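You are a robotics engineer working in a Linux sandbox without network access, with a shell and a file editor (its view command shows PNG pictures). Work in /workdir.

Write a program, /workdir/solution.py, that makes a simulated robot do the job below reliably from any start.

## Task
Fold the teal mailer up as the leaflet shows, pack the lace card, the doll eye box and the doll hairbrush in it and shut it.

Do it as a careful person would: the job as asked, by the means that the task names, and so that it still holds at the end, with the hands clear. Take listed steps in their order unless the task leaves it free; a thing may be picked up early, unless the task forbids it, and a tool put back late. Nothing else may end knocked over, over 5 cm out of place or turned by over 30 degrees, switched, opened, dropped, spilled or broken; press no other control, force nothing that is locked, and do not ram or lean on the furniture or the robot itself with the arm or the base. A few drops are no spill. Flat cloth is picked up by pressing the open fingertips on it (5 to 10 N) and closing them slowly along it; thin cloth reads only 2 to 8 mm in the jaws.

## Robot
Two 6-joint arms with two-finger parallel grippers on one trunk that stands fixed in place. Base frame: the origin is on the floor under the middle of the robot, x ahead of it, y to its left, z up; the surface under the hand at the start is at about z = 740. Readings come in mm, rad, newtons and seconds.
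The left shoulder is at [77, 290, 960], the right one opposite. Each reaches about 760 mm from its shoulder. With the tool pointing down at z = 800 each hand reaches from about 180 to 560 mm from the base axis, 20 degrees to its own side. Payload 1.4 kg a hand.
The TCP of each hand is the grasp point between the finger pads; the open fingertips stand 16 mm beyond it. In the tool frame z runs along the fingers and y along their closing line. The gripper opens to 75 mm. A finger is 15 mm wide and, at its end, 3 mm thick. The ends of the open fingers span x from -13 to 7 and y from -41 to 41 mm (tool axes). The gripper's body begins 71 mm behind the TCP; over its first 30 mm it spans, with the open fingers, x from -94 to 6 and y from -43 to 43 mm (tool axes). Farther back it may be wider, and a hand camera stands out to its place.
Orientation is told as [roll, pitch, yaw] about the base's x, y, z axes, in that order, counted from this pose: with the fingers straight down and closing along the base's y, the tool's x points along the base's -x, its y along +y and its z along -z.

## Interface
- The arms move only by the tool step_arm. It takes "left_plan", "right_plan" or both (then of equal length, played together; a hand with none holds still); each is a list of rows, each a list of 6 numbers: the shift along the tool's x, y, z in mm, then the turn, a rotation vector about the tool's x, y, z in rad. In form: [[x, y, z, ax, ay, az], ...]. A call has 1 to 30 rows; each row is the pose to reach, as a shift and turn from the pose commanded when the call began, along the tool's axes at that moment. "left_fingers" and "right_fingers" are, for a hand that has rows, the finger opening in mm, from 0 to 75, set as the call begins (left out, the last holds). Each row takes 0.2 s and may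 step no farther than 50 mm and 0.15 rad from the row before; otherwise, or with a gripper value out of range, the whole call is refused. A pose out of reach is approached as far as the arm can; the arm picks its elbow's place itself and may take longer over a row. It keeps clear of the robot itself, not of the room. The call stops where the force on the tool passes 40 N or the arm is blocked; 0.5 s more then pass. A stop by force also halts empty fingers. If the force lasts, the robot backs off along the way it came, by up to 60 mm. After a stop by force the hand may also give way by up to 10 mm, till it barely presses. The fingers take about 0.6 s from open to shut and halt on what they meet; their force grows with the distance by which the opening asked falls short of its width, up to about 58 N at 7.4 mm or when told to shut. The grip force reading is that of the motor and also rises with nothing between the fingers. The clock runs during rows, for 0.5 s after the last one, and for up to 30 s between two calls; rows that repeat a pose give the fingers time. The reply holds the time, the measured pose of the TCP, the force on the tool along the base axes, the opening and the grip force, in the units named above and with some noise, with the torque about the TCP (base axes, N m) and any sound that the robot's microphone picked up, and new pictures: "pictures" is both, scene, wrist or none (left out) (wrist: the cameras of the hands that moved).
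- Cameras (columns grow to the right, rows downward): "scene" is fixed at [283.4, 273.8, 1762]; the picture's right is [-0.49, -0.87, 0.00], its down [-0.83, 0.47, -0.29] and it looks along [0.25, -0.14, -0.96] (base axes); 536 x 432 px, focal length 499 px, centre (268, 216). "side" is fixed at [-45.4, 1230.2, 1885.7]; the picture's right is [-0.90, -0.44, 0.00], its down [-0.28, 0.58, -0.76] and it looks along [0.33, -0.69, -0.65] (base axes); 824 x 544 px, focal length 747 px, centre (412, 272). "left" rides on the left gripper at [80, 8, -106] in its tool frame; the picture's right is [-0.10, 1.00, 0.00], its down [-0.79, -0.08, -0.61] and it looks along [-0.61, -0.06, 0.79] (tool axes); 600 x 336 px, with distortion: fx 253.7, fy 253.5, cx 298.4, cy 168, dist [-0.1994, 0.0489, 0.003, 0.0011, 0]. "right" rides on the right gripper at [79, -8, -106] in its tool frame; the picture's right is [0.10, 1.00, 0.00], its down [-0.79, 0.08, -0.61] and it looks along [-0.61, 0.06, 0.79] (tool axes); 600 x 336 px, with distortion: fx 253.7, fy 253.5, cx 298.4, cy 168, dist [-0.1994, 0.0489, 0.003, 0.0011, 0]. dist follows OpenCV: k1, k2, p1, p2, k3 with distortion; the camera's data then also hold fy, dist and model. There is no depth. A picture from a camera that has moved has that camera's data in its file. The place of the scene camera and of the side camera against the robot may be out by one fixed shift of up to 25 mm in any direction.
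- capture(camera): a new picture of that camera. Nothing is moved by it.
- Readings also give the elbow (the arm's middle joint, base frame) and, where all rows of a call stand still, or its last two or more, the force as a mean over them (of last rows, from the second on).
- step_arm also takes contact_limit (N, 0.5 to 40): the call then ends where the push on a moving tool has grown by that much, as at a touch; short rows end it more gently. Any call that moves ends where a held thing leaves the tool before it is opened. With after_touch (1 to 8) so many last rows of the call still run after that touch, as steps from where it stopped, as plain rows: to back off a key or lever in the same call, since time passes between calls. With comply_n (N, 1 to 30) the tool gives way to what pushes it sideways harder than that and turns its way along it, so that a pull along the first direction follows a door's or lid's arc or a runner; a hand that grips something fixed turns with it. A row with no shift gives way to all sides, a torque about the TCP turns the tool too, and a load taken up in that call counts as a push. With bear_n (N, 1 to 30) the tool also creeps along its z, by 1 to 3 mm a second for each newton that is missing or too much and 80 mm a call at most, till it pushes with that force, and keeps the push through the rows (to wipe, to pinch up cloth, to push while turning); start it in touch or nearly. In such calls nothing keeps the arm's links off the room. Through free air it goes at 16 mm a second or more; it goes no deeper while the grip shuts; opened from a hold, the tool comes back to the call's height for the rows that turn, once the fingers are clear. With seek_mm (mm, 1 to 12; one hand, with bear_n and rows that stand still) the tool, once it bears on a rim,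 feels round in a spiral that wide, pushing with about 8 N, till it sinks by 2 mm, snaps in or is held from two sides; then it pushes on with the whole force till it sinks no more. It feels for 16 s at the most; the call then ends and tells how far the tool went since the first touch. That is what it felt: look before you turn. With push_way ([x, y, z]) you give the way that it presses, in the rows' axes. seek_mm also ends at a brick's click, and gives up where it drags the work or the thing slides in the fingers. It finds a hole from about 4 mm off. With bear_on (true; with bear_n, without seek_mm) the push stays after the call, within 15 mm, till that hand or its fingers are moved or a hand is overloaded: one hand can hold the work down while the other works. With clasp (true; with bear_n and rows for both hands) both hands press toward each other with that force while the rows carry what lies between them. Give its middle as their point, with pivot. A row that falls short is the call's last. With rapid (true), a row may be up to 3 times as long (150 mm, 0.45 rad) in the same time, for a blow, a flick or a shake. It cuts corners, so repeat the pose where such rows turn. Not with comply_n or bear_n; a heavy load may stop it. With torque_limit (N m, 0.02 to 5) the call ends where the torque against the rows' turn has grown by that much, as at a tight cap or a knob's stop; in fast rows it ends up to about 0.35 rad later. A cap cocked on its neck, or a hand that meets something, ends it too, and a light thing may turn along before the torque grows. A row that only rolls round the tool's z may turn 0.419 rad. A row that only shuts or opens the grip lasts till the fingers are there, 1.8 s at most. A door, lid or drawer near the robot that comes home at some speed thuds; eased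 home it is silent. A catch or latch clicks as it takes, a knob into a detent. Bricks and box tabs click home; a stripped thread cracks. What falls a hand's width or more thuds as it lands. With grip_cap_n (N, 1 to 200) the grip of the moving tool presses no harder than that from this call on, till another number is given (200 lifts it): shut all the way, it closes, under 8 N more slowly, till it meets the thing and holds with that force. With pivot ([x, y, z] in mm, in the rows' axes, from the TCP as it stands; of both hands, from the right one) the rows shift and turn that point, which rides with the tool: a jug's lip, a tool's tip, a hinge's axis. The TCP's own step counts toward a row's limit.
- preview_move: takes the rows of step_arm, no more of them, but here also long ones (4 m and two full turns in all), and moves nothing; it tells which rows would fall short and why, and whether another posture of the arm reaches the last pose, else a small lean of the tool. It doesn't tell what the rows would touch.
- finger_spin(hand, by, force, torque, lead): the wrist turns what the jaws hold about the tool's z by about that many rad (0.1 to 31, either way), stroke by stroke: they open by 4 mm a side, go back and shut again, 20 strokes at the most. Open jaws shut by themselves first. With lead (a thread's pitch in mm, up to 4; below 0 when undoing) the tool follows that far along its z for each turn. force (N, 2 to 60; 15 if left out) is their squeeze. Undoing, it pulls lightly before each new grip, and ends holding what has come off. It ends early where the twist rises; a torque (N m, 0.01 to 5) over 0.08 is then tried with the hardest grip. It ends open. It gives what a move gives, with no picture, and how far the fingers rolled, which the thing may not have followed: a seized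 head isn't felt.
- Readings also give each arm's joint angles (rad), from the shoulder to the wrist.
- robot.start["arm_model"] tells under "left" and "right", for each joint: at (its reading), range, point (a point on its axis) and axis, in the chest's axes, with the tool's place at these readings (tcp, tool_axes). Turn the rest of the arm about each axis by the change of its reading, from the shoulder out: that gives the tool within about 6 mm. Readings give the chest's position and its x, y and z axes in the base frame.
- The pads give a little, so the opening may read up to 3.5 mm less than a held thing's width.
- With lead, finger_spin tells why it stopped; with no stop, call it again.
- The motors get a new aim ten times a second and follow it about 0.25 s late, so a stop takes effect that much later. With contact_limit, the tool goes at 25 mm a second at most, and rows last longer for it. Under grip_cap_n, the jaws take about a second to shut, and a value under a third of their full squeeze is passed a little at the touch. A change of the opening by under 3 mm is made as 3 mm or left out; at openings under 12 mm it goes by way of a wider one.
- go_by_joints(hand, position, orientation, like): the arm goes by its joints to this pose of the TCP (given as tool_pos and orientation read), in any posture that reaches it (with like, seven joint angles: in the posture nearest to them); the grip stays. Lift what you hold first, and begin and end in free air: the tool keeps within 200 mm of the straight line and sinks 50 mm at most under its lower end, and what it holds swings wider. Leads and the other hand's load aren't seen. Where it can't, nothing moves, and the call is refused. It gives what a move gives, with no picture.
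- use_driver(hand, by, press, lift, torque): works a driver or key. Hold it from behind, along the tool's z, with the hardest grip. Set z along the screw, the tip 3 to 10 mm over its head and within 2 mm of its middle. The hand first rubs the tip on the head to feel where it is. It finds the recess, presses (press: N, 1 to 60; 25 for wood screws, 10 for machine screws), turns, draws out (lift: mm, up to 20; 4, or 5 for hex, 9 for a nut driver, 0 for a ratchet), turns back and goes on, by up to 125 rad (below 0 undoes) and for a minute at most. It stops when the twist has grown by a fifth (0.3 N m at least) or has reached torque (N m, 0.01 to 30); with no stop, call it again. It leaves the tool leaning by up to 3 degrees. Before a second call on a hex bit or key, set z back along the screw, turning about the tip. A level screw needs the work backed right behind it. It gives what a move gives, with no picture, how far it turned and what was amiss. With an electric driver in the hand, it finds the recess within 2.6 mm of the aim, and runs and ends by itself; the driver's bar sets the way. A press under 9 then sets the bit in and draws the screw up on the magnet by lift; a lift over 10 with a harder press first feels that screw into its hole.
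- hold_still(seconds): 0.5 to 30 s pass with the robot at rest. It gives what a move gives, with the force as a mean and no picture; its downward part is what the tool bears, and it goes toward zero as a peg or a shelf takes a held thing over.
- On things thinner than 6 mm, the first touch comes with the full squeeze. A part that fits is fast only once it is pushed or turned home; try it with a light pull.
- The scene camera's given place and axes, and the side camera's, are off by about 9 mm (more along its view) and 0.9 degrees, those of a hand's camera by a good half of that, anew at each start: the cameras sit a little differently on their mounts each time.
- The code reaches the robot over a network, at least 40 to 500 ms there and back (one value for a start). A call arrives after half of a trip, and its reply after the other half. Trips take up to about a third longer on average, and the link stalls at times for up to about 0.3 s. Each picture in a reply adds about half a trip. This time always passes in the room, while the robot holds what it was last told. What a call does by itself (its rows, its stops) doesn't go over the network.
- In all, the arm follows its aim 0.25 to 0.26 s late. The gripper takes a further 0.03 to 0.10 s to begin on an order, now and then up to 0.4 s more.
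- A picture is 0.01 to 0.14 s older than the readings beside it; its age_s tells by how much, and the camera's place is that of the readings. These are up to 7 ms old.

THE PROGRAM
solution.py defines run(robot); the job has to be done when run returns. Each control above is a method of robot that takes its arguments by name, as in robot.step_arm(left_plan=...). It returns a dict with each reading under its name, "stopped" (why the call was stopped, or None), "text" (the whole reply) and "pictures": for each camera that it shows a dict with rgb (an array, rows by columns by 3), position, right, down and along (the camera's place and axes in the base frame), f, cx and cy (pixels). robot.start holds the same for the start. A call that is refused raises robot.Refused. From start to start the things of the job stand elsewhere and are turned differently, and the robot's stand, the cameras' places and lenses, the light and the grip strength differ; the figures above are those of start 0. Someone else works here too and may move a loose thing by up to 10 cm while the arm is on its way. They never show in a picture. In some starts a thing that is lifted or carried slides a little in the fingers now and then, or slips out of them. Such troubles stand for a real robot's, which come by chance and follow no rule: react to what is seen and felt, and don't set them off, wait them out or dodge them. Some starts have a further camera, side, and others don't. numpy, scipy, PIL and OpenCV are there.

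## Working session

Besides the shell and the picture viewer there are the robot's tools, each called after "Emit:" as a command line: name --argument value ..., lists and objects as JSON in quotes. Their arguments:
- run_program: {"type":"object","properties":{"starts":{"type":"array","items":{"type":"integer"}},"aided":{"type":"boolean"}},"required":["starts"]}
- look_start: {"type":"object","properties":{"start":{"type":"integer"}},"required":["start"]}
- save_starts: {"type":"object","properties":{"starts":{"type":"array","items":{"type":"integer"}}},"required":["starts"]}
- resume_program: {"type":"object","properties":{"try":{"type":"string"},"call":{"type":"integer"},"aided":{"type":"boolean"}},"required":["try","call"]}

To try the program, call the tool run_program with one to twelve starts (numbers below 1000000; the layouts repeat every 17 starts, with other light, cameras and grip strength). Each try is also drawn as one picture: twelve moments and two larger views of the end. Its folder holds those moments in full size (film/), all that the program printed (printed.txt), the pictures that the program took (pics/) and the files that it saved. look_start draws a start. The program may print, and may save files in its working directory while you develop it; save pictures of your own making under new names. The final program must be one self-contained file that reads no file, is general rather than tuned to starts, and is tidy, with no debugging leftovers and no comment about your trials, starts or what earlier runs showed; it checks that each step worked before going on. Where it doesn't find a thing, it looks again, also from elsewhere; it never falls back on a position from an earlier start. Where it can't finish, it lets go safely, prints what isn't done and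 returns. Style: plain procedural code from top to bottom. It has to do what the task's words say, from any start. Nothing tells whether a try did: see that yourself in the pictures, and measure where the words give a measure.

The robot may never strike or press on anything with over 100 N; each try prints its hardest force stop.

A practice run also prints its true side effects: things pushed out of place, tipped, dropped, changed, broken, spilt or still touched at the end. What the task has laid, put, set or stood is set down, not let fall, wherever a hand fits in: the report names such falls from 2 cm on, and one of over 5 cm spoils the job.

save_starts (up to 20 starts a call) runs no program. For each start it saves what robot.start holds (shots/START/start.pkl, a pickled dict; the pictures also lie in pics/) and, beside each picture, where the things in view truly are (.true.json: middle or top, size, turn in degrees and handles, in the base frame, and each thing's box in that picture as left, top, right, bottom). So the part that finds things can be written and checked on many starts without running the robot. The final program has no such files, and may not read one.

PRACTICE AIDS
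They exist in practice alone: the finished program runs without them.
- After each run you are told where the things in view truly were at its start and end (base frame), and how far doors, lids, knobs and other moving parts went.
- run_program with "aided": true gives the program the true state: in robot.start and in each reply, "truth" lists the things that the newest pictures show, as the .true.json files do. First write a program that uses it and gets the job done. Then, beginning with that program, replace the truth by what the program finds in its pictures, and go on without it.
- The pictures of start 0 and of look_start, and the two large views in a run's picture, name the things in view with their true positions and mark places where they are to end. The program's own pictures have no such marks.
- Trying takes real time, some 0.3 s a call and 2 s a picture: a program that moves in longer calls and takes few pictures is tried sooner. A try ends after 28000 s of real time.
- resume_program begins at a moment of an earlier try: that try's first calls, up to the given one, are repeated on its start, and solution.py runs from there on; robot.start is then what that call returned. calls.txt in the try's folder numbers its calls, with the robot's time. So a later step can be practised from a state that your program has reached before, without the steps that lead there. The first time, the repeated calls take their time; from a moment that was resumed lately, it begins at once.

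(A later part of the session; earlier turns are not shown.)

Emit:
run_program --starts '[142,143,144,145,146,147,148,149,150,151,152,153]' --aided true

```text
start 142: the program ran to its end; ended at 2225 s after 1332 calls; force stops 0; side effects: none; picture: runs/112_start142/film.png
truly, at the start (base frame, mm): teal mailer middle [356.0, 173.0, 741.0], turned -100.0 degrees; lace card middle [530.0, -49.0, 748.0], turned 79.0 degrees; teal mailer inside top [360.0, 172.0, 743.0], turned -100.0 degrees; doll eye box middle [437.0, -75.0, 748.0], turned -10.0 degrees; doll hairbrush middle [514.0, -160.0, 748.0], turned 29.0 degrees; pinned hair strip middle [341.0, -546.0, 756.0], turned 0.0 degrees; pinned hair strip middle [397.0, -546.0, 756.0], turned 0.0 degrees; pinned hair strip middle [285.0, -546.0, 756.0], turned 0.0 degrees; teal mailer left outer wall middle [380.0, 306.0, 741.0], turned to 0.0 degrees (shut 90.0, open 0.0); pinned hair strip middle [453.0, -546.0, 756.0], turned 0.0 degrees; teal mailer left back ear middle [473.0, 277.0, 741.0], turned to 0.0 degrees (shut 90.0, open 0.0); teal mailer left wall top middle [387.0, 345.0, 741.0], turned to 0.0 degrees (shut 90.0, open 0.0); teal mailer back wall middle [452.0, 156.0, 741.0], turned to -0.0 degrees (shut 90.0, open 0.0); teal mailer left front ear middle [282.0, 311.0, 741.0], turned to -0.0 degrees (shut 90.0, open 0.0); teal mailer front wall middle [260.0, 190.0, 741.0], turned to 0.0 degrees (shut 90.0, open 0.0); teal mailer left inner wall middle [394.0, 384.0, 741.0], turned to 0.0 degrees (shut 90.0, open 0.0)
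truly, at the end (base frame, mm): teal mailer right wall top middle [384.0, -9.0, 815.0], turned to 86.9 degrees (shut 90.0, open 0.0); teal mailer left wall top middle [408.0, 180.0, 815.0], turned to 84.2 degrees (shut 90.0, open 0.0); teal mailer right lid wing middle [387.0, 0.0, 785.0], turned to 92.1 degrees (shut 90.0, open 0.0); teal mailer right outer wall middle [384.0, -12.0, 778.0], turned to 89.6 degrees (shut 90.0, open 0.0); teal mailer right inner wall middle [385.0, -5.0, 779.0], turned to 92.5 degrees (shut 90.0, open 0.0); teal mailer left lid wing middle [408.0, 170.0, 785.0], turned to 93.8 degrees (shut 90.0, open 0.0); teal mailer left outer wall middle [409.0, 183.0, 778.0], turned to 89.7 degrees (shut 90.0, open 0.0); teal mailer left inner wall middle [408.0, 176.0, 779.0], turned to 95.2 degrees (shut 90.0, open 0.0); teal mailer lid middle [396.0, 86.0, 812.0], turned to 91.3 degrees (shut 90.0, open 0.0); teal mailer front wall middle [335.0, 94.0, 778.0], turned to 89.4 degrees (shut 90.0, open 0.0); teal mailer back wall middle [456.0, 78.0, 778.0], turned to 90.9 degrees (shut 90.0, open 0.0); pinned hair strip middle [341.0, -258.0, 756.0], turned -180.0 degrees; pinned hair strip middle [397.0, -258.0, 756.0], turned -180.0 degrees; pinned hair strip middle [285.0, -258.0, 756.0], turned 180.0 degrees; pinned hair strip middle [453.0, -258.0, 756.0], turned -180.0 degrees; pinned hair strip middle [509.0, -258.0, 756.0], turned -180.0 degrees
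truly, parts that move: teal mailer left outer wall turns from 90 (shut) to 0 (open) degrees: 0 at the start, -5.6 to 91.1 on the way, 89.7 at the end; teal mailer left back ear turns from 90 (shut) to 0 (open) degrees: 0 at the start, -22 to 166.7 on the way, 89.6 at the end; teal mailer left wall top turns from 90 (shut) to 0 (open) degrees: 0 at the start, -0.6 to 90.7 on the way, 84.2 at the end; teal mailer back wall turns from 90 (shut) to 0 (open) degrees: -0 at the start, -0.1 to 147 on the way, 90.9 at the end; teal mailer left front ear turns from 90 (shut) to 0 (open) degrees: -0 at the start, -14.8 to 167.3 on the way, 89.6 at the end; teal mailer front wall turns from 90 (shut) to 0 (open) degrees: 0 at the start, 0 to 143.4 on the way, 89.4 at the end; teal mailer left inner wall turns from 90 (shut) to 0 (open) degrees: 0 at the start, 0 to 135.4 on the way, 95.2 at the end; teal mailer right back ear turns from 90 (shut) to 0 (open) degrees: 0 at the start, -22 to 165.6 on the way, 89.6 at the end
real 1384 cpu 151 sim 2224.7

start 143: the program ran to its end; ended at 2041 s after 1152 calls; force stops 0; side effects: none; picture: runs/112_start143/film.png
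truly, at the start (base frame, mm): teal mailer middle [402.0, 214.0, 741.0], turned -94.0 degrees; lace card middle [416.0, -129.0, 748.0], turned 164.0 degrees; teal mailer inside top [406.0, 214.0, 743.0], turned -94.0 degrees; doll eye box middle [659.0, 10.0, 748.0], turned 60.0 degrees; doll hairbrush middle [569.0, -65.0, 748.0], turned -63.0 degrees; pinned hair strip middle [335.0, -258.0, 756.0], turned 180.0 degrees; teal mailer right inner wall middle [387.0, 0.0, 741.0], turned to 0.0 degrees (shut 90.0, open 0.0); pinned hair strip middle [391.0, -258.0, 756.0], turned -180.0 degrees; teal mailer front wall middle [304.0, 220.0, 741.0], turned to 0.0 degrees (shut 90.0, open 0.0); teal mailer right wall top middle [390.0, 39.0, 741.0], turned to 0.0 degrees (shut 90.0, open 0.0); teal mailer right front ear middle [297.0, 98.0, 741.0], turned to -0.0 degrees (shut 90.0, open 0.0); pinned hair strip middle [447.0, -258.0, 756.0], turned -180.0 degrees; teal mailer right outer wall middle [393.0, 79.0, 741.0], turned to -0.0 degrees (shut 90.0, open 0.0); pinned hair strip middle [503.0, -258.0, 756.0], turned -180.0 degrees; teal mailer left front ear middle [313.0, 342.0, 741.0], turned to -0.0 degrees (shut 90.0, open 0.0); teal mailer right back ear middle [490.0, 85.0, 741.0], turned to 0.0 degrees (shut 90.0, open 0.0)
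truly, at the end (base frame, mm): teal mailer right wall top middle [395.0, -11.0, 815.0], turned to 86.9 degrees (shut 90.0, open 0.0); teal mailer left wall top middle [418.0, 178.0, 815.0], turned to 84.2 degrees (shut 90.0, open 0.0); teal mailer right lid wing middle [397.0, -2.0, 785.0], turned to 91.9 degrees (shut 90.0, open 0.0); teal mailer right outer wall middle [395.0, -14.0, 778.0], turned to 89.6 degrees (shut 90.0, open 0.0); teal mailer right inner wall middle [396.0, -7.0, 779.0], turned to 92.6 degrees (shut 90.0, open 0.0); teal mailer left lid wing middle [419.0, 168.0, 785.0], turned to 93.8 degrees (shut 90.0, open 0.0); teal mailer left outer wall middle [419.0, 181.0, 778.0], turned to 89.7 degrees (shut 90.0, open 0.0); teal mailer left inner wall middle [418.0, 174.0, 779.0], turned to 95.2 degrees (shut 90.0, open 0.0); teal mailer lid middle [407.0, 84.0, 812.0], turned to 91.2 degrees (shut 90.0, open 0.0); teal mailer front wall middle [345.0, 91.0, 778.0], turned to 89.3 degrees (shut 90.0, open 0.0); teal mailer back wall middle [467.0, 76.0, 778.0], turned to 91.0 degrees (shut 90.0, open 0.0); pinned hair strip middle [391.0, -258.0, 756.0], turned -180.0 degrees; pinned hair strip middle [335.0, -258.0, 756.0], turned 180.0 degrees; pinned hair strip middle [447.0, -258.0, 756.0], turned -180.0 degrees; pinned hair strip middle [503.0, -258.0, 756.0], turned -180.0 degrees; pinned hair strip middle [559.0, -258.0, 756.0], turned -180.0 degrees
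truly, parts that move: teal mailer right inner wall turns from 90 (shut) to 0 (open) degrees: 0 at the start, 0 to 134.7 on the way, 92.6 at the end; teal mailer front wall turns from 90 (shut) to 0 (open) degrees: 0 at the start, 0 to 143.3 on the way, 89.3 at the end; teal mailer right wall top turns from 90 (shut) to 0 (open) degrees: 0 at the start, -1.5 to 92.2 on the way, 86.9 at the end; teal mailer right front ear turns from 90 (shut) to 0 (open) degrees: -0 at the start, -17.1 to 163.7 on the way, 89.5 at the end; teal mailer right outer wall turns from 90 (shut) to 0 (open) degrees: -0 at the start, -0.1 to 90.4 on the way, 89.6 at the end; teal mailer left front ear turns from 90 (shut) to 0 (open) degrees: -0 at the start, -14.6 to 168.7 on the way, 89.6 at the end; teal mailer right back ear turns from 90 (shut) to 0 (open) degrees: 0 at the start, -20.4 to 163.4 on the way, 89.6 at the end; teal mailer left inner wall turns from 90 (shut) to 0 (open) degrees: 0 at the start, 0 to 137.2 on the way, 95.2 at the end
real 1241 cpu 118 sim 2040.7

start 144: the program ran to its end; ended at 1875 s after 1132 calls; force stops 0; side effects: none; picture: runs/112_start144/film.png
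truly, at the start (base frame, mm): teal mailer middle [358.0, 182.0, 741.0], turned -101.0 degrees; lace card middle [587.0, -33.0, 748.0], turned 124.0 degrees; teal mailer inside top [362.0, 181.0, 743.0], turned -101.0 degrees; doll eye box middle [625.0, -129.0, 748.0], turned -101.0 degrees; doll hairbrush middle [439.0, -142.0, 748.0], turned 34.0 degrees; teal mailer right inner wall middle [316.0, -28.0, 741.0], turned to 0.0 degrees (shut 90.0, open 0.0); pinned hair strip middle [335.0, -258.0, 756.0], turned 180.0 degrees; teal mailer right wall top middle [324.0, 10.0, 741.0], turned to 0.0 degrees (shut 90.0, open 0.0); pinned hair strip middle [391.0, -258.0, 756.0], turned -180.0 degrees; teal mailer right outer wall middle [332.0, 50.0, 741.0], turned to 0.0 degrees (shut 90.0, open 0.0); pinned hair strip middle [447.0, -258.0, 756.0], turned -180.0 degrees; teal mailer front wall middle [262.0, 201.0, 741.0], turned to 0.0 degrees (shut 90.0, open 0.0); teal mailer right back ear middle [429.0, 43.0, 741.0], turned to 0.0 degrees (shut 90.0, open 0.0); teal mailer right front ear middle [239.0, 81.0, 741.0], turned to -0.0 degrees (shut 90.0, open 0.0); pinned hair strip middle [503.0, -258.0, 756.0], turned -180.0 degrees; teal mailer left front ear middle [287.0, 321.0, 741.0], turned to -0.0 degrees (shut 90.0, open 0.0)
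truly, at the end (base frame, mm): teal mailer right wall top middle [383.0, -18.0, 815.0], turned to 86.0 degrees (shut 90.0, open 0.0); teal mailer left wall top middle [407.0, 171.0, 815.0], turned to 84.3 degrees (shut 90.0, open 0.0); teal mailer right lid wing middle [385.0, -9.0, 785.0], turned to 91.8 degrees (shut 90.0, open 0.0); teal mailer right outer wall middle [382.0, -21.0, 778.0], turned to 89.6 degrees (shut 90.0, open 0.0); teal mailer right inner wall middle [383.0, -14.0, 779.0], turned to 93.4 degrees (shut 90.0, open 0.0); teal mailer left lid wing middle [407.0, 160.0, 785.0], turned to 95.4 degrees (shut 90.0, open 0.0); teal mailer left outer wall middle [408.0, 174.0, 778.0], turned to 89.7 degrees (shut 90.0, open 0.0); teal mailer left inner wall middle [407.0, 167.0, 779.0], turned to 95.1 degrees (shut 90.0, open 0.0); teal mailer lid middle [396.0, 77.0, 812.0], turned to 91.5 degrees (shut 90.0, open 0.0); teal mailer front wall middle [334.0, 85.0, 778.0], turned to 89.4 degrees (shut 90.0, open 0.0); teal mailer back wall middle [455.0, 69.0, 778.0], turned to 90.7 degrees (shut 90.0, open 0.0); pinned hair strip middle [335.0, -258.0, 756.0], turned 180.0 degrees; pinned hair strip middle [391.0, -258.0, 756.0], turned -180.0 degrees; pinned hair strip middle [447.0, -258.0, 756.0], turned -180.0 degrees; pinned hair strip middle [503.0, -258.0, 756.0], turned -180.0 degrees; pinned hair strip middle [559.0, -258.0, 756.0], turned -180.0 degrees
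truly, parts that move: teal mailer right inner wall turns from 90 (shut) to 0 (open) degrees: 0 at the start, 0 to 133.3 on the way, 93.4 at the end; teal mailer right wall top turns from 90 (shut) to 0 (open) degrees: 0 at the start, -0.7 to 90.6 on the way, 86 at the end; teal mailer right outer wall turns from 90 (shut) to 0 (open) degrees: 0 at the start, -0.1 to 90.4 on the way, 89.6 at the end; teal mailer front wall turns from 90 (shut) to 0 (open) degrees: 0 at the start, 0 to 143.4 on the way, 89.4 at the end; teal mailer right back ear turns from 90 (shut) to 0 (open) degrees: 0 at the start, -21.7 to 164.1 on the way, 89.6 at the end; teal mailer right front ear turns from 90 (shut) to 0 (open) degrees: -0 at the start, -17 to 165.3 on the way, 89.6 at the end; teal mailer left front ear turns from 90 (shut) to 0 (open) degrees: -0 at the start, -15 to 168.8 on the way, 89.6 at the end; teal mailer left inner wall turns from 90 (shut) to 0 (open) degrees: 0 at the start, 0 to 136.2 on the way, 95.1 at the end
real 1164 cpu 99 sim 1874.4

start 145: the program ran to its end; ended at 2205 s after 1173 calls; force stops 0; side effects: none; picture: runs/112_start145/film.png
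truly, at the start (base frame, mm): teal mailer middle [433.0, 156.0, 741.0], turned -84.0 degrees; lace card middle [368.0, -194.0, 748.0], turned -175.0 degrees; teal mailer inside top [437.0, 157.0, 743.0], turned -84.0 degrees; doll eye box middle [521.0, -173.0, 748.0], turned -14.0 degrees; doll hairbrush middle [681.0, -121.0, 748.0], turned -73.0 degrees; teal mailer front wall middle [336.0, 146.0, 741.0], turned to 0.0 degrees (shut 90.0, open 0.0); teal mailer right front ear middle [350.0, 24.0, 741.0], turned to -0.0 degrees (shut 90.0, open 0.0); teal mailer right outer wall middle [448.0, 22.0, 741.0], turned to -0.0 degrees (shut 90.0, open 0.0); teal mailer left front ear middle [324.0, 268.0, 741.0], turned to -0.0 degrees (shut 90.0, open 0.0); teal mailer right wall top middle [452.0, -17.0, 741.0], turned to 0.0 degrees (shut 90.0, open 0.0); teal mailer left outer wall middle [419.0, 291.0, 741.0], turned to 0.0 degrees (shut 90.0, open 0.0); teal mailer right inner wall middle [456.0, -56.0, 741.0], turned to 0.0 degrees (shut 90.0, open 0.0); pinned hair strip middle [385.0, -308.0, 756.0], turned 180.0 degrees; teal mailer back wall middle [531.0, 167.0, 741.0], turned to -0.0 degrees (shut 90.0, open 0.0); teal mailer right back ear middle [542.0, 45.0, 741.0], turned to 0.0 degrees (shut 90.0, open 0.0); teal mailer left wall top middle [415.0, 330.0, 741.0], turned to 0.0 degrees (shut 90.0, open 0.0)
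truly, at the end (base frame, mm): teal mailer right wall top middle [391.0, -15.0, 815.0], turned to 86.5 degrees (shut 90.0, open 0.0); teal mailer left wall top middle [418.0, 173.0, 815.0], turned to 84.4 degrees (shut 90.0, open 0.0); teal mailer right lid wing middle [394.0, -5.0, 785.0], turned to 94.1 degrees (shut 90.0, open 0.0); teal mailer right outer wall middle [390.0, -19.0, 778.0], turned to 89.6 degrees (shut 90.0, open 0.0); teal mailer right inner wall middle [391.0, -11.0, 779.0], turned to 92.9 degrees (shut 90.0, open 0.0); teal mailer left lid wing middle [418.0, 162.0, 785.0], turned to 96.0 degrees (shut 90.0, open 0.0); teal mailer left outer wall middle [418.0, 177.0, 778.0], turned to 89.7 degrees (shut 90.0, open 0.0); teal mailer left inner wall middle [417.0, 169.0, 779.0], turned to 95.1 degrees (shut 90.0, open 0.0); teal mailer lid middle [405.0, 79.0, 812.0], turned to 91.4 degrees (shut 90.0, open 0.0); teal mailer front wall middle [343.0, 88.0, 778.0], turned to 89.3 degrees (shut 90.0, open 0.0); teal mailer back wall middle [465.0, 70.0, 778.0], turned to 90.8 degrees (shut 90.0, open 0.0); pinned hair strip middle [385.0, -308.0, 756.0], turned 180.0 degrees; pinned hair strip middle [441.0, -308.0, 756.0], turned -180.0 degrees; pinned hair strip middle [497.0, -308.0, 756.0], turned -180.0 degrees; pinned hair strip middle [553.0, -308.0, 756.0], turned -180.0 degrees; pinned hair strip middle [609.0, -308.0, 756.0], turned -180.0 degrees
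truly, parts that move: teal mailer front wall turns from 90 (shut) to 0 (open) degrees: 0 at the start, 0 to 143.5 on the way, 89.3 at the end; teal mailer right front ear turns from 90 (shut) to 0 (open) degrees: -0 at the start, -17.5 to 166.6 on the way, 89.5 at the end; teal mailer right outer wall turns from 90 (shut) to 0 (open) degrees: -0 at the start, -0.1 to 90.4 on the way, 89.6 at the end; teal mailer left front ear turns from 90 (shut) to 0 (open) degrees: -0 at the start, -14.4 to 171.6 on the way, 89.6 at the end; teal mailer right wall top turns from 90 (shut) to 0 (open) degrees: 0 at the start, -2.5 to 91.4 on the way, 86.5 at the end; teal mailer left outer wall turns from 90 (shut) to 0 (open) degrees: 0 at the start, -3.9 to 90.5 on the way, 89.7 at the end; teal mailer right inner wall turns from 90 (shut) to 0 (open) degrees: 0 at the start, 0 to 138.8 on the way, 92.9 at the end; teal mailer back wall turns from 90 (shut) to 0 (open) degrees: -0 at the start, -0.1 to 146.8 on the way, 90.8 at the end
real 1307 cpu 103 sim 2203.6

start 146: the program ran to its end; ended at 1709 s after 1035 calls; force stops 0; side effects: none; picture: runs/112_start146/film.png
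truly, at the start (base frame, mm): teal mailer middle [412.0, 214.0, 741.0], turned -69.0 degrees; lace card middle [327.0, -19.0, 748.0], turned -27.0 degrees; teal mailer inside top [416.0, 215.0, 743.0], turned -69.0 degrees; doll eye box middle [539.0, -99.0, 748.0], turned 94.0 degrees; doll hairbrush middle [607.0, -44.0, 748.0], turned -100.0 degrees; pinned hair strip middle [335.0, -208.0, 756.0], turned -180.0 degrees; pinned hair strip middle [391.0, -208.0, 756.0], turned -180.0 degrees; teal mailer front wall middle [321.0, 180.0, 741.0], turned to 0.0 degrees (shut 90.0, open 0.0); pinned hair strip middle [447.0, -208.0, 756.0], turned -180.0 degrees; teal mailer left front ear middle [279.0, 295.0, 741.0], turned to -0.0 degrees (shut 90.0, open 0.0); teal mailer right front ear middle [365.0, 65.0, 741.0], turned to -0.0 degrees (shut 90.0, open 0.0); teal mailer left outer wall middle [365.0, 340.0, 741.0], turned to 0.0 degrees (shut 90.0, open 0.0); pinned hair strip middle [503.0, -207.0, 756.0], turned -180.0 degrees; teal mailer right inner wall middle [487.0, 13.0, 741.0], turned to 0.0 degrees (shut 90.0, open 0.0); teal mailer left wall top middle [351.0, 378.0, 741.0], turned to 0.0 degrees (shut 90.0, open 0.0); teal mailer right wall top middle [474.0, 50.0, 741.0], turned to 0.0 degrees (shut 90.0, open 0.0)
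truly, at the end (base frame, mm): teal mailer right wall top middle [381.0, -9.0, 815.0], turned to 86.9 degrees (shut 90.0, open 0.0); teal mailer left wall top middle [403.0, 180.0, 815.0], turned to 84.3 degrees (shut 90.0, open 0.0); teal mailer right lid wing middle [384.0, 0.0, 785.0], turned to 92.4 degrees (shut 90.0, open 0.0); teal mailer right outer wall middle [381.0, -13.0, 778.0], turned to 89.6 degrees (shut 90.0, open 0.0); teal mailer right inner wall middle [382.0, -6.0, 779.0], turned to 92.5 degrees (shut 90.0, open 0.0); teal mailer left lid wing middle [404.0, 170.0, 785.0], turned to 92.8 degrees (shut 90.0, open 0.0); teal mailer left outer wall middle [404.0, 183.0, 778.0], turned to 89.7 degrees (shut 90.0, open 0.0); teal mailer left inner wall middle [403.0, 176.0, 779.0], turned to 95.1 degrees (shut 90.0, open 0.0); teal mailer lid middle [393.0, 85.0, 812.0], turned to 91.3 degrees (shut 90.0, open 0.0); pinned hair strip middle [335.0, -208.0, 756.0], turned -180.0 degrees; pinned hair strip middle [391.0, -208.0, 756.0], turned -180.0 degrees; teal mailer front wall middle [331.0, 92.0, 778.0], turned to 89.4 degrees (shut 90.0, open 0.0); pinned hair strip middle [447.0, -208.0, 756.0], turned -180.0 degrees; teal mailer back wall middle [453.0, 78.0, 778.0], turned to 90.9 degrees (shut 90.0, open 0.0); pinned hair strip middle [503.0, -207.0, 756.0], turned -180.0 degrees; pinned hair strip middle [559.0, -207.0, 756.0], turned -180.0 degrees
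truly, parts that move: teal mailer front wall turns from 90 (shut) to 0 (open) degrees: 0 at the start, 0 to 143.2 on the way, 89.4 at the end; teal mailer left front ear turns from 90 (shut) to 0 (open) degrees: -0 at the start, -13.8 to 164.1 on the way, 89.6 at the end; teal mailer right front ear turns from 90 (shut) to 0 (open) degrees: -0 at the start, -17.2 to 166.8 on the way, 89.5 at the end; teal mailer left outer wall turns from 90 (shut) to 0 (open) degrees: 0 at the start, -2.4 to 90.3 on the way, 89.7 at the end; teal mailer right inner wall turns from 90 (shut) to 0 (open) degrees: 0 at the start, -0.1 to 134.4 on the way, 92.5 at the end; teal mailer left wall top turns from 90 (shut) to 0 (open) degrees: 0 at the start, -0.5 to 90.7 on the way, 84.3 at the end; teal mailer right wall top turns from 90 (shut) to 0 (open) degrees: 0 at the start, -0.8 to 91.1 on the way, 86.9 at the end; teal mailer left inner wall turns from 90 (shut) to 0 (open) degrees: 0 at the start, 0 to 136.7 on the way, 95.1 at the end
real 1102 cpu 93 sim 1708.2

start 147: the program ran to its end; ended at 1767 s after 1063 calls; force stops 0; side effects: none; picture: runs/112_start147/film.png
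truly, at the start (base frame, mm): teal mailer middle [431.0, 143.0, 741.0], turned -113.0 degrees; lace card middle [478.0, -139.0, 748.0], turned -8.0 degrees; teal mailer inside top [434.0, 142.0, 743.0], turned -113.0 degrees; doll eye box middle [678.0, -121.0, 748.0], turned 117.0 degrees; doll hairbrush middle [604.0, -234.0, 748.0], turned -163.0 degrees; pinned hair strip middle [385.0, -596.0, 756.0], turned 0.0 degrees; pinned hair strip middle [441.0, -596.0, 756.0], turned 0.0 degrees; teal mailer front wall middle [341.0, 182.0, 741.0], turned to 0.0 degrees (shut 90.0, open 0.0); teal mailer right front ear middle [293.0, 69.0, 741.0], turned to -0.0 degrees (shut 90.0, open 0.0); pinned hair strip middle [497.0, -596.0, 756.0], turned 0.0 degrees; teal mailer right outer wall middle [377.0, 19.0, 741.0], turned to -0.0 degrees (shut 90.0, open 0.0); pinned hair strip middle [385.0, -308.0, 756.0], turned -180.0 degrees; teal mailer right wall top middle [361.0, -18.0, 741.0], turned to 0.0 degrees (shut 90.0, open 0.0); pinned hair strip middle [553.0, -596.0, 756.0], turned 0.0 degrees; pinned hair strip middle [441.0, -308.0, 756.0], turned -180.0 degrees; teal mailer left front ear middle [390.0, 294.0, 741.0], turned to -0.0 degrees (shut 90.0, open 0.0)
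truly, at the end (base frame, mm): teal mailer right wall top middle [392.0, -12.0, 815.0], turned to 86.9 degrees (shut 90.0, open 0.0); teal mailer left wall top middle [415.0, 177.0, 815.0], turned to 85.2 degrees (shut 90.0, open 0.0); teal mailer right lid wing middle [395.0, -4.0, 785.0], turned to 91.2 degrees (shut 90.0, open 0.0); teal mailer right outer wall middle [392.0, -16.0, 778.0], turned to 89.6 degrees (shut 90.0, open 0.0); teal mailer right inner wall middle [393.0, -9.0, 779.0], turned to 92.5 degrees (shut 90.0, open 0.0); teal mailer left lid wing middle [415.0, 167.0, 785.0], turned to 93.8 degrees (shut 90.0, open 0.0); teal mailer left outer wall middle [415.0, 180.0, 778.0], turned to 89.6 degrees (shut 90.0, open 0.0); teal mailer left inner wall middle [414.0, 173.0, 779.0], turned to 94.2 degrees (shut 90.0, open 0.0); teal mailer lid middle [404.0, 82.0, 812.0], turned to 91.3 degrees (shut 90.0, open 0.0); teal mailer front wall middle [342.0, 90.0, 778.0], turned to 89.3 degrees (shut 90.0, open 0.0); teal mailer back wall middle [464.0, 75.0, 778.0], turned to 90.9 degrees (shut 90.0, open 0.0); pinned hair strip middle [385.0, -308.0, 756.0], turned -180.0 degrees; pinned hair strip middle [441.0, -308.0, 756.0], turned -180.0 degrees; pinned hair strip middle [497.0, -307.0, 756.0], turned -180.0 degrees; pinned hair strip middle [553.0, -307.0, 756.0], turned -180.0 degrees; pinned hair strip middle [609.0, -307.0, 756.0], turned -180.0 degrees
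truly, parts that move: teal mailer front wall turns from 90 (shut) to 0 (open) degrees: 0 at the start, -0.1 to 143.3 on the way, 89.3 at the end; teal mailer right front ear turns from 90 (shut) to 0 (open) degrees: -0 at the start, -17.2 to 165.8 on the way, 89.5 at the end; teal mailer right outer wall turns from 90 (shut) to 0 (open) degrees: -0 at the start, -0.2 to 90.4 on the way, 89.6 at the end; teal mailer right wall top turns from 90 (shut) to 0 (open) degrees: 0 at the start, -1.9 to 91.5 on the way, 86.9 at the end; teal mailer left front ear turns from 90 (shut) to 0 (open) degrees: -0 at the start, -14.4 to 167.6 on the way, 89.6 at the end; teal mailer left wall top turns from 90 (shut) to 0 (open) degrees: 0 at the start, -0.9 to 91 on the way, 85.2 at the end; teal mailer left inner wall turns from 90 (shut) to 0 (open) degrees: 0 at the start, 0 to 137.1 on the way, 94.2 at the end; teal mailer left outer wall turns from 90 (shut) to 0 (open) degrees: 0 at the start, -5.1 to 90.3 on the way, 89.6 at the end
real 1112 cpu 83 sim 1766.5

start 148: the program ran to its end; ended at 1646 s after 1017 calls; force stops 0; side effects: none; picture: runs/112_start148/film.png
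truly, at the start (base frame, mm): teal mailer middle [407.0, 8.0, 741.0], turned -77.0 degrees; lace card middle [377.0, -324.0, 748.0], turned 111.0 degrees; teal mailer inside top [411.0, 9.0, 743.0], turned -77.0 degrees; doll eye box middle [564.0, -299.0, 748.0], turned 157.0 degrees; doll hairbrush middle [640.0, -166.0, 748.0], turned -87.0 degrees; teal mailer left front ear middle [285.0, 106.0, 741.0], turned to -0.0 degrees (shut 90.0, open 0.0); teal mailer front wall middle [312.0, -14.0, 741.0], turned to 0.0 degrees (shut 90.0, open 0.0); pinned hair strip middle [385.0, -408.0, 756.0], turned 180.0 degrees; pinned hair strip middle [441.0, -408.0, 756.0], turned -180.0 degrees; teal mailer left outer wall middle [376.0, 140.0, 741.0], turned to 0.0 degrees (shut 90.0, open 0.0); teal mailer right inner wall middle [455.0, -201.0, 741.0], turned to 0.0 degrees (shut 90.0, open 0.0); teal mailer left wall top middle [367.0, 178.0, 741.0], turned to 0.0 degrees (shut 90.0, open 0.0); teal mailer right front ear middle [340.0, -133.0, 741.0], turned to -0.0 degrees (shut 90.0, open 0.0); pinned hair strip middle [497.0, -408.0, 756.0], turned -180.0 degrees; teal mailer right wall top middle [446.0, -162.0, 741.0], turned to 0.0 degrees (shut 90.0, open 0.0); teal mailer left inner wall middle [359.0, 217.0, 741.0], turned to 0.0 degrees (shut 90.0, open 0.0)
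truly, at the end (base frame, mm): teal mailer right wall top middle [393.0, -12.0, 815.0], turned to 87.6 degrees (shut 90.0, open 0.0); teal mailer left wall top middle [417.0, 176.0, 815.0], turned to 84.9 degrees (shut 90.0, open 0.0); teal mailer right lid wing middle [396.0, -5.0, 785.0], turned to 89.2 degrees (shut 90.0, open 0.0); teal mailer right outer wall middle [393.0, -16.0, 778.0], turned to 89.6 degrees (shut 90.0, open 0.0); teal mailer right inner wall middle [394.0, -9.0, 779.0], turned to 91.8 degrees (shut 90.0, open 0.0); teal mailer left lid wing middle [417.0, 167.0, 785.0], turned to 92.6 degrees (shut 90.0, open 0.0); teal mailer left outer wall middle [418.0, 180.0, 778.0], turned to 89.6 degrees (shut 90.0, open 0.0); teal mailer left inner wall middle [417.0, 173.0, 779.0], turned to 94.5 degrees (shut 90.0, open 0.0); teal mailer lid middle [406.0, 82.0, 812.0], turned to 91.2 degrees (shut 90.0, open 0.0); teal mailer front wall middle [344.0, 90.0, 778.0], turned to 89.3 degrees (shut 90.0, open 0.0); teal mailer tuck flap middle [347.0, 89.0, 777.0], turned to 88.4 degrees (shut 90.0, open 0.0); teal mailer back wall middle [466.0, 74.0, 778.0], turned to 91.0 degrees (shut 90.0, open 0.0); pinned hair strip middle [385.0, -408.0, 756.0], turned 180.0 degrees; pinned hair strip middle [441.0, -408.0, 756.0], turned -180.0 degrees; pinned hair strip middle [497.0, -408.0, 756.0], turned -180.0 degrees; pinned hair strip middle [553.0, -408.0, 756.0], turned -180.0 degrees
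truly, parts that move: teal mailer left front ear turns from 90 (shut) to 0 (open) degrees: -0 at the start, -14.5 to 171.9 on the way, 89.6 at the end; teal mailer front wall turns from 90 (shut) to 0 (open) degrees: 0 at the start, -0.2 to 143 on the way, 89.3 at the end; teal mailer left outer wall turns from 90 (shut) to 0 (open) degrees: 0 at the start, -5.4 to 90.3 on the way, 89.6 at the end; teal mailer right inner wall turns from 90 (shut) to 0 (open) degrees: 0 at the start, 0 to 137.1 on the way, 91.8 at the end; teal mailer left wall top turns from 90 (shut) to 0 (open) degrees: 0 at the start, -0.7 to 91 on the way, 84.9 at the end; teal mailer right front ear turns from 90 (shut) to 0 (open) degrees: -0 at the start, -15.1 to 166.8 on the way, 89.5 at the end; teal mailer right wall top turns from 90 (shut) to 0 (open) degrees: 0 at the start, -1.5 to 91.3 on the way, 87.6 at the end; teal mailer left inner wall turns from 90 (shut) to 0 (open) degrees: 0 at the start, 0 to 136.5 on the way, 94.5 at the end
real 1036 cpu 84 sim 1646.0

start 149: the program ran to its end; ended at 1685 s after 1021 calls; force stops 0; side effects: none; picture: runs/112_start149/film.png
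truly, at the start (base frame, mm): teal mailer middle [378.0, 228.0, 741.0], turned -120.0 degrees; lace card middle [400.0, -86.0, 748.0], turned -155.0 degrees; teal mailer inside top [381.0, 226.0, 743.0], turned -120.0 degrees; doll eye box middle [277.0, -79.0, 748.0], turned 139.0 degrees; doll hairbrush middle [546.0, -108.0, 748.0], turned -177.0 degrees; pinned hair strip middle [285.0, -208.0, 756.0], turned 180.0 degrees; pinned hair strip middle [341.0, -208.0, 756.0], turned -180.0 degrees; pinned hair strip middle [397.0, -208.0, 756.0], turned -180.0 degrees; teal mailer right inner wall middle [271.0, 42.0, 741.0], turned to 0.0 degrees (shut 90.0, open 0.0); teal mailer right wall top middle [291.0, 76.0, 741.0], turned to 0.0 degrees (shut 90.0, open 0.0); teal mailer front wall middle [293.0, 276.0, 741.0], turned to 0.0 degrees (shut 90.0, open 0.0); pinned hair strip middle [453.0, -208.0, 756.0], turned -180.0 degrees; teal mailer right back ear middle [401.0, 73.0, 741.0], turned to 0.0 degrees (shut 90.0, open 0.0); teal mailer right front ear middle [233.0, 170.0, 741.0], turned to -0.0 degrees (shut 90.0, open 0.0); teal mailer right outer wall middle [311.0, 111.0, 741.0], turned to -0.0 degrees (shut 90.0, open 0.0); teal mailer back wall middle [463.0, 179.0, 741.0], turned to -0.0 degrees (shut 90.0, open 0.0)
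truly, at the end (base frame, mm): teal mailer right wall top middle [380.0, -14.0, 815.0], turned to 85.2 degrees (shut 90.0, open 0.0); teal mailer left wall top middle [402.0, 175.0, 815.0], turned to 85.4 degrees (shut 90.0, open 0.0); teal mailer right lid wing middle [383.0, -6.0, 785.0], turned to 89.5 degrees (shut 90.0, open 0.0); teal mailer right outer wall middle [380.0, -17.0, 778.0], turned to 89.6 degrees (shut 90.0, open 0.0); teal mailer right inner wall middle [381.0, -10.0, 779.0], turned to 94.2 degrees (shut 90.0, open 0.0); teal mailer left lid wing middle [402.0, 166.0, 785.0], turned to 91.0 degrees (shut 90.0, open 0.0); teal mailer left outer wall middle [402.0, 178.0, 778.0], turned to 89.6 degrees (shut 90.0, open 0.0); teal mailer left inner wall middle [401.0, 171.0, 779.0], turned to 94.0 degrees (shut 90.0, open 0.0); teal mailer lid middle [391.0, 80.0, 812.0], turned to 91.3 degrees (shut 90.0, open 0.0); pinned hair strip middle [341.0, -208.0, 756.0], turned -180.0 degrees; pinned hair strip middle [397.0, -208.0, 756.0], turned -180.0 degrees; teal mailer front wall middle [329.0, 87.0, 778.0], turned to 89.4 degrees (shut 90.0, open 0.0); pinned hair strip middle [285.0, -208.0, 756.0], turned 180.0 degrees; pinned hair strip middle [453.0, -208.0, 756.0], turned -180.0 degrees; teal mailer back wall middle [452.0, 74.0, 778.0], turned to 91.0 degrees (shut 90.0, open 0.0); pinned hair strip middle [509.0, -208.0, 756.0], turned -180.0 degrees
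truly, parts that move: teal mailer right inner wall turns from 90 (shut) to 0 (open) degrees: 0 at the start, -0.2 to 137.4 on the way, 94.2 at the end; teal mailer right wall top turns from 90 (shut) to 0 (open) degrees: 0 at the start, -0.9 to 89.6 on the way, 85.2 at the end; teal mailer front wall turns from 90 (shut) to 0 (open) degrees: 0 at the start, 0 to 143.3 on the way, 89.4 at the end; teal mailer right back ear turns from 90 (shut) to 0 (open) degrees: 0 at the start, -20.4 to 164.4 on the way, 89.6 at the end; teal mailer right front ear turns from 90 (shut) to 0 (open) degrees: -0 at the start, -17.4 to 163.8 on the way, 89.6 at the end; teal mailer right outer wall turns from 90 (shut) to 0 (open) degrees: -0 at the start, -0.1 to 90.4 on the way, 89.6 at the end; teal mailer back wall turns from 90 (shut) to 0 (open) degrees: -0 at the start, -0 to 146.4 on the way, 91 at the end; teal mailer right lid wing turns from 90 (shut) to 0 (open) degrees: 0 at the start, 0 to 165.3 on the way, 89.5 at the end
real 1053 cpu 83 sim 1684.8

start 150: the program ran to its end; ended at 1857 s after 1159 calls; force stops 0; side effects: none; picture: runs/112_start150/film.png
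truly, at the start (base frame, mm): teal mailer middle [334.0, 241.0, 741.0], turned -64.0 degrees; lace card middle [502.0, -90.0, 748.0], turned -128.0 degrees; teal mailer inside top [338.0, 243.0, 743.0], turned -64.0 degrees; doll eye box middle [297.0, -42.0, 748.0], turned 153.0 degrees; doll hairbrush middle [609.0, 21.0, 748.0], turned -164.0 degrees; pinned hair strip middle [397.0, -496.0, 756.0], turned 0.0 degrees; pinned hair strip middle [341.0, -496.0, 756.0], turned 0.0 degrees; pinned hair strip middle [453.0, -496.0, 756.0], turned 0.0 degrees; pinned hair strip middle [285.0, -496.0, 756.0], turned 0.0 degrees; pinned hair strip middle [509.0, -496.0, 756.0], turned 0.0 degrees; pinned hair strip middle [565.0, -496.0, 756.0], turned 0.0 degrees; teal mailer front wall middle [247.0, 198.0, 741.0], turned to 0.0 degrees (shut 90.0, open 0.0); teal mailer right front ear middle [302.0, 89.0, 741.0], turned to -0.0 degrees (shut 90.0, open 0.0); pinned hair strip middle [397.0, -208.0, 756.0], turned -180.0 degrees; teal mailer right outer wall middle [394.0, 120.0, 741.0], turned to -0.0 degrees (shut 90.0, open 0.0); pinned hair strip middle [341.0, -208.0, 756.0], turned -180.0 degrees
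truly, at the end (base frame, mm): teal mailer right wall top middle [386.0, -5.0, 815.0], turned to 85.4 degrees (shut 90.0, open 0.0); teal mailer left wall top middle [406.0, 184.0, 815.0], turned to 84.4 degrees (shut 90.0, open 0.0); teal mailer right lid wing middle [388.0, 4.0, 785.0], turned to 91.5 degrees (shut 90.0, open 0.0); teal mailer right outer wall middle [386.0, -8.0, 778.0], turned to 89.6 degrees (shut 90.0, open 0.0); teal mailer right inner wall middle [386.0, -1.0, 779.0], turned to 94.1 degrees (shut 90.0, open 0.0); teal mailer left lid wing middle [406.0, 174.0, 785.0], turned to 92.9 degrees (shut 90.0, open 0.0); teal mailer left outer wall middle [406.0, 187.0, 778.0], turned to 89.7 degrees (shut 90.0, open 0.0); teal mailer left inner wall middle [406.0, 180.0, 779.0], turned to 95.0 degrees (shut 90.0, open 0.0); teal mailer lid middle [396.0, 89.0, 812.0], turned to 91.2 degrees (shut 90.0, open 0.0); pinned hair strip middle [341.0, -208.0, 756.0], turned -180.0 degrees; teal mailer front wall middle [335.0, 96.0, 778.0], turned to 89.3 degrees (shut 90.0, open 0.0); pinned hair strip middle [397.0, -208.0, 756.0], turned -180.0 degrees; pinned hair strip middle [285.0, -208.0, 756.0], turned -180.0 degrees; pinned hair strip middle [453.0, -208.0, 756.0], turned -180.0 degrees; teal mailer back wall middle [457.0, 83.0, 778.0], turned to 91.0 degrees (shut 90.0, open 0.0); pinned hair strip middle [509.0, -207.0, 756.0], turned -180.0 degrees
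truly, parts that move: teal mailer front wall turns from 90 (shut) to 0 (open) degrees: 0 at the start, 0 to 142.9 on the way, 89.3 at the end; teal mailer right front ear turns from 90 (shut) to 0 (open) degrees: -0 at the start, -15.9 to 165.9 on the way, 89.6 at the end; teal mailer right outer wall turns from 90 (shut) to 0 (open) degrees: -0 at the start, -0.4 to 90.4 on the way, 89.6 at the end; teal mailer left inner wall turns from 90 (shut) to 0 (open) degrees: 0 at the start, 0 to 134.2 on the way, 95 at the end; teal mailer left wall top turns from 90 (shut) to 0 (open) degrees: 0 at the start, -0.7 to 91.6 on the way, 84.4 at the end; teal mailer left outer wall turns from 90 (shut) to 0 (open) degrees: 0 at the start, -5.5 to 91 on the way, 89.7 at the end; teal mailer left front ear turns from 90 (shut) to 0 (open) degrees: -0 at the start, -14.6 to 167.9 on the way, 89.6 at the end; teal mailer left back ear turns from 90 (shut) to 0 (open) degrees: 0 at the start, -18.6 to 165.8 on the way, 89.6 at the end
real 1188 cpu 99 sim 1856.9

start 151: the program ran to its end; ended at 1761 s after 1004 calls; force stops 0; side effects: none; picture: runs/112_start151/film.png
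truly, at the start (base frame, mm): teal mailer middle [361.0, 55.0, 741.0], turned -68.0 degrees; lace card middle [251.0, -179.0, 748.0], turned -71.0 degrees; teal mailer inside top [365.0, 56.0, 743.0], turned -68.0 degrees; doll eye box middle [597.0, -77.0, 748.0], turned -12.0 degrees; doll hairbrush middle [566.0, -165.0, 748.0], turned -91.0 degrees; teal mailer left front ear middle [225.0, 131.0, 741.0], turned to -0.0 degrees (shut 90.0, open 0.0); pinned hair strip middle [285.0, -308.0, 756.0], turned 180.0 degrees; teal mailer front wall middle [271.0, 18.0, 741.0], turned to 0.0 degrees (shut 90.0, open 0.0); teal mailer right front ear middle [318.0, -96.0, 741.0], turned to -0.0 degrees (shut 90.0, open 0.0); pinned hair strip middle [341.0, -308.0, 756.0], turned -180.0 degrees; teal mailer left outer wall middle [310.0, 180.0, 741.0], turned to 0.0 degrees (shut 90.0, open 0.0); pinned hair strip middle [397.0, -308.0, 756.0], turned -180.0 degrees; teal mailer left wall top middle [295.0, 216.0, 741.0], turned to 0.0 degrees (shut 90.0, open 0.0); teal mailer right wall top middle [428.0, -107.0, 741.0], turned to 0.0 degrees (shut 90.0, open 0.0); teal mailer right inner wall middle [442.0, -143.0, 741.0], turned to 0.0 degrees (shut 90.0, open 0.0); teal mailer right outer wall middle [412.0, -70.0, 741.0], turned to -0.0 degrees (shut 90.0, open 0.0)
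truly, at the end (base frame, mm): teal mailer middle [404.0, 85.0, 741.0], turned -97.0 degrees; teal mailer right wall top middle [392.0, -10.0, 815.0], turned to 87.4 degrees (shut 90.0, open 0.0); teal mailer left wall top middle [415.0, 179.0, 815.0], turned to 84.5 degrees (shut 90.0, open 0.0); teal mailer right lid wing middle [395.0, 0.0, 785.0], turned to 93.7 degrees (shut 90.0, open 0.0); teal mailer right outer wall middle [392.0, -13.0, 778.0], turned to 89.6 degrees (shut 90.0, open 0.0); teal mailer right inner wall middle [393.0, -6.0, 779.0], turned to 92.1 degrees (shut 90.0, open 0.0); teal mailer left lid wing middle [415.0, 169.0, 785.0], turned to 94.2 degrees (shut 90.0, open 0.0); teal mailer left outer wall middle [416.0, 182.0, 778.0], turned to 89.7 degrees (shut 90.0, open 0.0); teal mailer left inner wall middle [415.0, 175.0, 779.0], turned to 94.9 degrees (shut 90.0, open 0.0); teal mailer lid middle [404.0, 85.0, 812.0], turned to 91.2 degrees (shut 90.0, open 0.0); teal mailer front wall middle [342.0, 92.0, 778.0], turned to 89.3 degrees (shut 90.0, open 0.0); teal mailer back wall middle [464.0, 77.0, 778.0], turned to 91.0 degrees (shut 90.0, open 0.0); pinned hair strip middle [341.0, -308.0, 756.0], turned -180.0 degrees; pinned hair strip middle [397.0, -308.0, 756.0], turned -180.0 degrees; pinned hair strip middle [285.0, -308.0, 756.0], turned 180.0 degrees; pinned hair strip middle [453.0, -308.0, 756.0], turned -180.0 degrees
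truly, parts that move: teal mailer left front ear turns from 90 (shut) to 0 (open) degrees: -0 at the start, -14.7 to 165.5 on the way, 89.6 at the end; teal mailer front wall turns from 90 (shut) to 0 (open) degrees: 0 at the start, 0 to 143.2 on the way, 89.3 at the end; teal mailer right front ear turns from 90 (shut) to 0 (open) degrees: -0 at the start, -16.9 to 161.9 on the way, 89.5 at the end; teal mailer left outer wall turns from 90 (shut) to 0 (open) degrees: 0 at the start, -3.9 to 90.3 on the way, 89.7 at the end; teal mailer left wall top turns from 90 (shut) to 0 (open) degrees: 0 at the start, -0.9 to 91.3 on the way, 84.5 at the end; teal mailer right wall top turns from 90 (shut) to 0 (open) degrees: 0 at the start, -1.8 to 91.7 on the way, 87.4 at the end; teal mailer right inner wall turns from 90 (shut) to 0 (open) degrees: 0 at the start, 0 to 136.7 on the way, 92.1 at the end; teal mailer right outer wall turns from 90 (shut) to 0 (open) degrees: -0 at the start, -0.1 to 90.4 on the way, 89.6 at the end
real 1067 cpu 75 sim 1759.4

start 152: the program ran to its end; ended at 1143 s after 647 calls; force stops 0; side effects: mailer right back ear is still touched; mailer right inner is still touched; mailer left side is still touched; mailer left inner is still touched; mailer left roll is still touched; picture: runs/112_start152/film.png
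truly, at the start (base frame, mm): teal mailer middle [369.0, 112.0, 741.0], turned -122.0 degrees; lace card middle [321.0, -270.0, 748.0], turned 26.0 degrees; teal mailer inside top [372.0, 110.0, 743.0], turned -122.0 degrees; doll eye box middle [355.0, -187.0, 748.0], turned -105.0 degrees; doll hairbrush middle [542.0, -216.0, 748.0], turned -110.0 degrees; teal mailer right front ear middle [222.0, 58.0, 741.0], turned to -0.0 degrees (shut 90.0, open 0.0); teal mailer front wall middle [285.0, 163.0, 741.0], turned to 0.0 degrees (shut 90.0, open 0.0); teal mailer right outer wall middle [298.0, -3.0, 741.0], turned to -0.0 degrees (shut 90.0, open 0.0); pinned hair strip middle [341.0, -358.0, 756.0], turned -180.0 degrees; teal mailer right wall top middle [277.0, -37.0, 741.0], turned to 0.0 degrees (shut 90.0, open 0.0); pinned hair strip middle [397.0, -358.0, 756.0], turned -180.0 degrees; pinned hair strip middle [285.0, -358.0, 756.0], turned 180.0 degrees; teal mailer right inner wall middle [256.0, -70.0, 741.0], turned to 0.0 degrees (shut 90.0, open 0.0); teal mailer right back ear middle [387.0, -43.0, 741.0], turned to 0.0 degrees (shut 90.0, open 0.0); teal mailer right lid wing middle [474.0, -87.0, 741.0], turned to 0.0 degrees (shut 90.0, open 0.0); pinned hair strip middle [453.0, -358.0, 756.0], turned -180.0 degrees
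truly, at the end (base frame, mm): teal mailer middle [290.0, 332.0, 949.0], turned 157.0 degrees; lace card middle [321.0, -270.0, 748.0], turned 26.0 degrees; teal mailer inside top [288.0, 329.0, 948.0], turned 157.0 degrees; doll eye box middle [432.0, -257.0, 748.0], turned -173.0 degrees; doll hairbrush middle [542.0, -216.0, 748.0], turned -110.0 degrees; teal mailer left outer wall middle [369.0, 275.0, 987.0], turned to 90.3 degrees (shut 90.0, open 0.0); teal mailer left inner wall middle [362.0, 276.0, 990.0], turned to 120.4 degrees (shut 90.0, open 0.0); teal mailer left front ear middle [376.0, 305.0, 1011.0], turned to 89.9 degrees (shut 90.0, open 0.0); teal mailer left wall top middle [355.0, 257.0, 1018.0], turned to 59.2 degrees (shut 90.0, open 0.0); teal mailer left back ear middle [355.0, 246.0, 966.0], turned to 90.0 degrees (shut 90.0, open 0.0); teal mailer front wall middle [297.0, 365.0, 1017.0], turned to 82.4 degrees (shut 90.0, open 0.0); teal mailer left lid wing middle [328.0, 143.0, 992.0], turned to 20.7 degrees (shut 90.0, open 0.0); teal mailer back wall middle [261.0, 263.0, 940.0], turned to 82.3 degrees (shut 90.0, open 0.0); teal mailer lid middle [225.0, 186.0, 972.0], turned to -40.8 degrees (shut 90.0, open 0.0); teal mailer tuck flap middle [188.0, 102.0, 981.0], turned to -0.6 degrees (shut 90.0, open 0.0); teal mailer right front ear middle [200.0, 381.0, 994.0], turned to 85.4 degrees (shut 90.0, open 0.0)
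truly, parts that move: teal mailer right front ear turns from 90 (shut) to 0 (open) degrees: -0 at the start, -17.4 to 166 on the way, 85.4 at the end; teal mailer front wall turns from 90 (shut) to 0 (open) degrees: 0 at the start, 0 to 143.3 on the way, 82.4 at the end; teal mailer right outer wall turns from 90 (shut) to 0 (open) degrees: -0 at the start, -0.1 to 2.2 on the way, 0 at the end; teal mailer right wall top turns from 90 (shut) to 0 (open) degrees: 0 at the start, -0.9 to 2 on the way, -0.1 at the end; teal mailer right inner wall turns from 90 (shut) to 0 (open) degrees: 0 at the start, -0.1 to 45.1 on the way, 18.4 at the end; teal mailer right back ear turns from 90 (shut) to 0 (open) degrees: 0 at the start, -22.7 to 163.5 on the way, -4.4 at the end; teal mailer right lid wing turns from 90 (shut) to 0 (open) degrees: 0 at the start, -23 to 0.1 on the way, -11.2 at the end; teal mailer left front ear turns from 90 (shut) to 0 (open) degrees: -0 at the start, -13.8 to 166.3 on the way, 89.9 at the end
real 705 cpu 56 sim 1143.4

start 153: the program ran to its end; ended at 1878 s after 1054 calls; force stops 0; side effects: none; picture: runs/112_start153/film.png
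truly, at the start (base frame, mm): teal mailer middle [423.0, 164.0, 741.0], turned -78.0 degrees; lace card middle [583.0, -103.0, 748.0], turned 105.0 degrees; teal mailer inside top [427.0, 165.0, 743.0], turned -78.0 degrees; doll eye box middle [426.0, -138.0, 748.0], turned 176.0 degrees; doll hairbrush middle [680.0, -109.0, 748.0], turned -172.0 degrees; teal mailer front wall middle [328.0, 143.0, 741.0], turned to 0.0 degrees (shut 90.0, open 0.0); teal mailer left front ear middle [303.0, 263.0, 741.0], turned to -0.0 degrees (shut 90.0, open 0.0); pinned hair strip middle [385.0, -258.0, 756.0], turned 180.0 degrees; teal mailer right front ear middle [356.0, 24.0, 741.0], turned to -0.0 degrees (shut 90.0, open 0.0); teal mailer left outer wall middle [394.0, 296.0, 741.0], turned to 0.0 degrees (shut 90.0, open 0.0); pinned hair strip middle [441.0, -258.0, 756.0], turned -180.0 degrees; teal mailer right inner wall middle [470.0, -45.0, 741.0], turned to 0.0 degrees (shut 90.0, open 0.0); teal mailer right outer wall middle [453.0, 32.0, 741.0], turned to -0.0 degrees (shut 90.0, open 0.0); teal mailer left wall top middle [386.0, 335.0, 741.0], turned to 0.0 degrees (shut 90.0, open 0.0); teal mailer right wall top middle [461.0, -6.0, 741.0], turned to 0.0 degrees (shut 90.0, open 0.0); pinned hair strip middle [497.0, -258.0, 756.0], turned -180.0 degrees
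truly, at the end (base frame, mm): teal mailer right wall top middle [377.0, -11.0, 815.0], turned to 86.7 degrees (shut 90.0, open 0.0); teal mailer left wall top middle [400.0, 178.0, 815.0], turned to 84.5 degrees (shut 90.0, open 0.0); teal mailer right lid wing middle [380.0, -1.0, 785.0], turned to 93.6 degrees (shut 90.0, open 0.0); teal mailer right outer wall middle [377.0, -14.0, 778.0], turned to 89.6 degrees (shut 90.0, open 0.0); teal mailer right inner wall middle [378.0, -7.0, 779.0], turned to 92.7 degrees (shut 90.0, open 0.0); teal mailer left lid wing middle [400.0, 168.0, 785.0], turned to 95.2 degrees (shut 90.0, open 0.0); teal mailer left outer wall middle [401.0, 182.0, 778.0], turned to 89.7 degrees (shut 90.0, open 0.0); teal mailer left inner wall middle [400.0, 175.0, 779.0], turned to 94.9 degrees (shut 90.0, open 0.0); teal mailer lid middle [389.0, 84.0, 812.0], turned to 91.3 degrees (shut 90.0, open 0.0); teal mailer front wall middle [327.0, 91.0, 778.0], turned to 89.4 degrees (shut 90.0, open 0.0); teal mailer back wall middle [449.0, 77.0, 778.0], turned to 90.9 degrees (shut 90.0, open 0.0); pinned hair strip middle [385.0, -258.0, 756.0], turned 180.0 degrees; pinned hair strip middle [441.0, -258.0, 756.0], turned -180.0 degrees; pinned hair strip middle [497.0, -258.0, 756.0], turned -180.0 degrees; pinned hair strip middle [553.0, -258.0, 756.0], turned -180.0 degrees; pinned hair strip middle [609.0, -258.0, 756.0], turned -180.0 degrees
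truly, parts that move: teal mailer front wall turns from 90 (shut) to 0 (open) degrees: 0 at the start, -0.6 to 143.7 on the way, 89.4 at the end; teal mailer left front ear turns from 90 (shut) to 0 (open) degrees: -0 at the start, -14.5 to 166.7 on the way, 89.6 at the end; teal mailer right front ear turns from 90 (shut) to 0 (open) degrees: -0 at the start, -18.6 to 167.7 on the way, 89.5 at the end; teal mailer left outer wall turns from 90 (shut) to 0 (open) degrees: 0 at the start, -4.8 to 90.3 on the way, 89.7 at the end; teal mailer right inner wall turns from 90 (shut) to 0 (open) degrees: 0 at the start, -0.1 to 134.3 on the way, 92.7 at the end; teal mailer right outer wall turns from 90 (shut) to 0 (open) degrees: -0 at the start, -0.1 to 90.4 on the way, 89.6 at the end; teal mailer left wall top turns from 90 (shut) to 0 (open) degrees: 0 at the start, -0.6 to 90.7 on the way, 84.5 at the end; teal mailer right wall top turns from 90 (shut) to 0 (open) degrees: 0 at the start, -0.4 to 91 on the way, 86.7 at the end
real 1128 cpu 89 sim 1876.5
```

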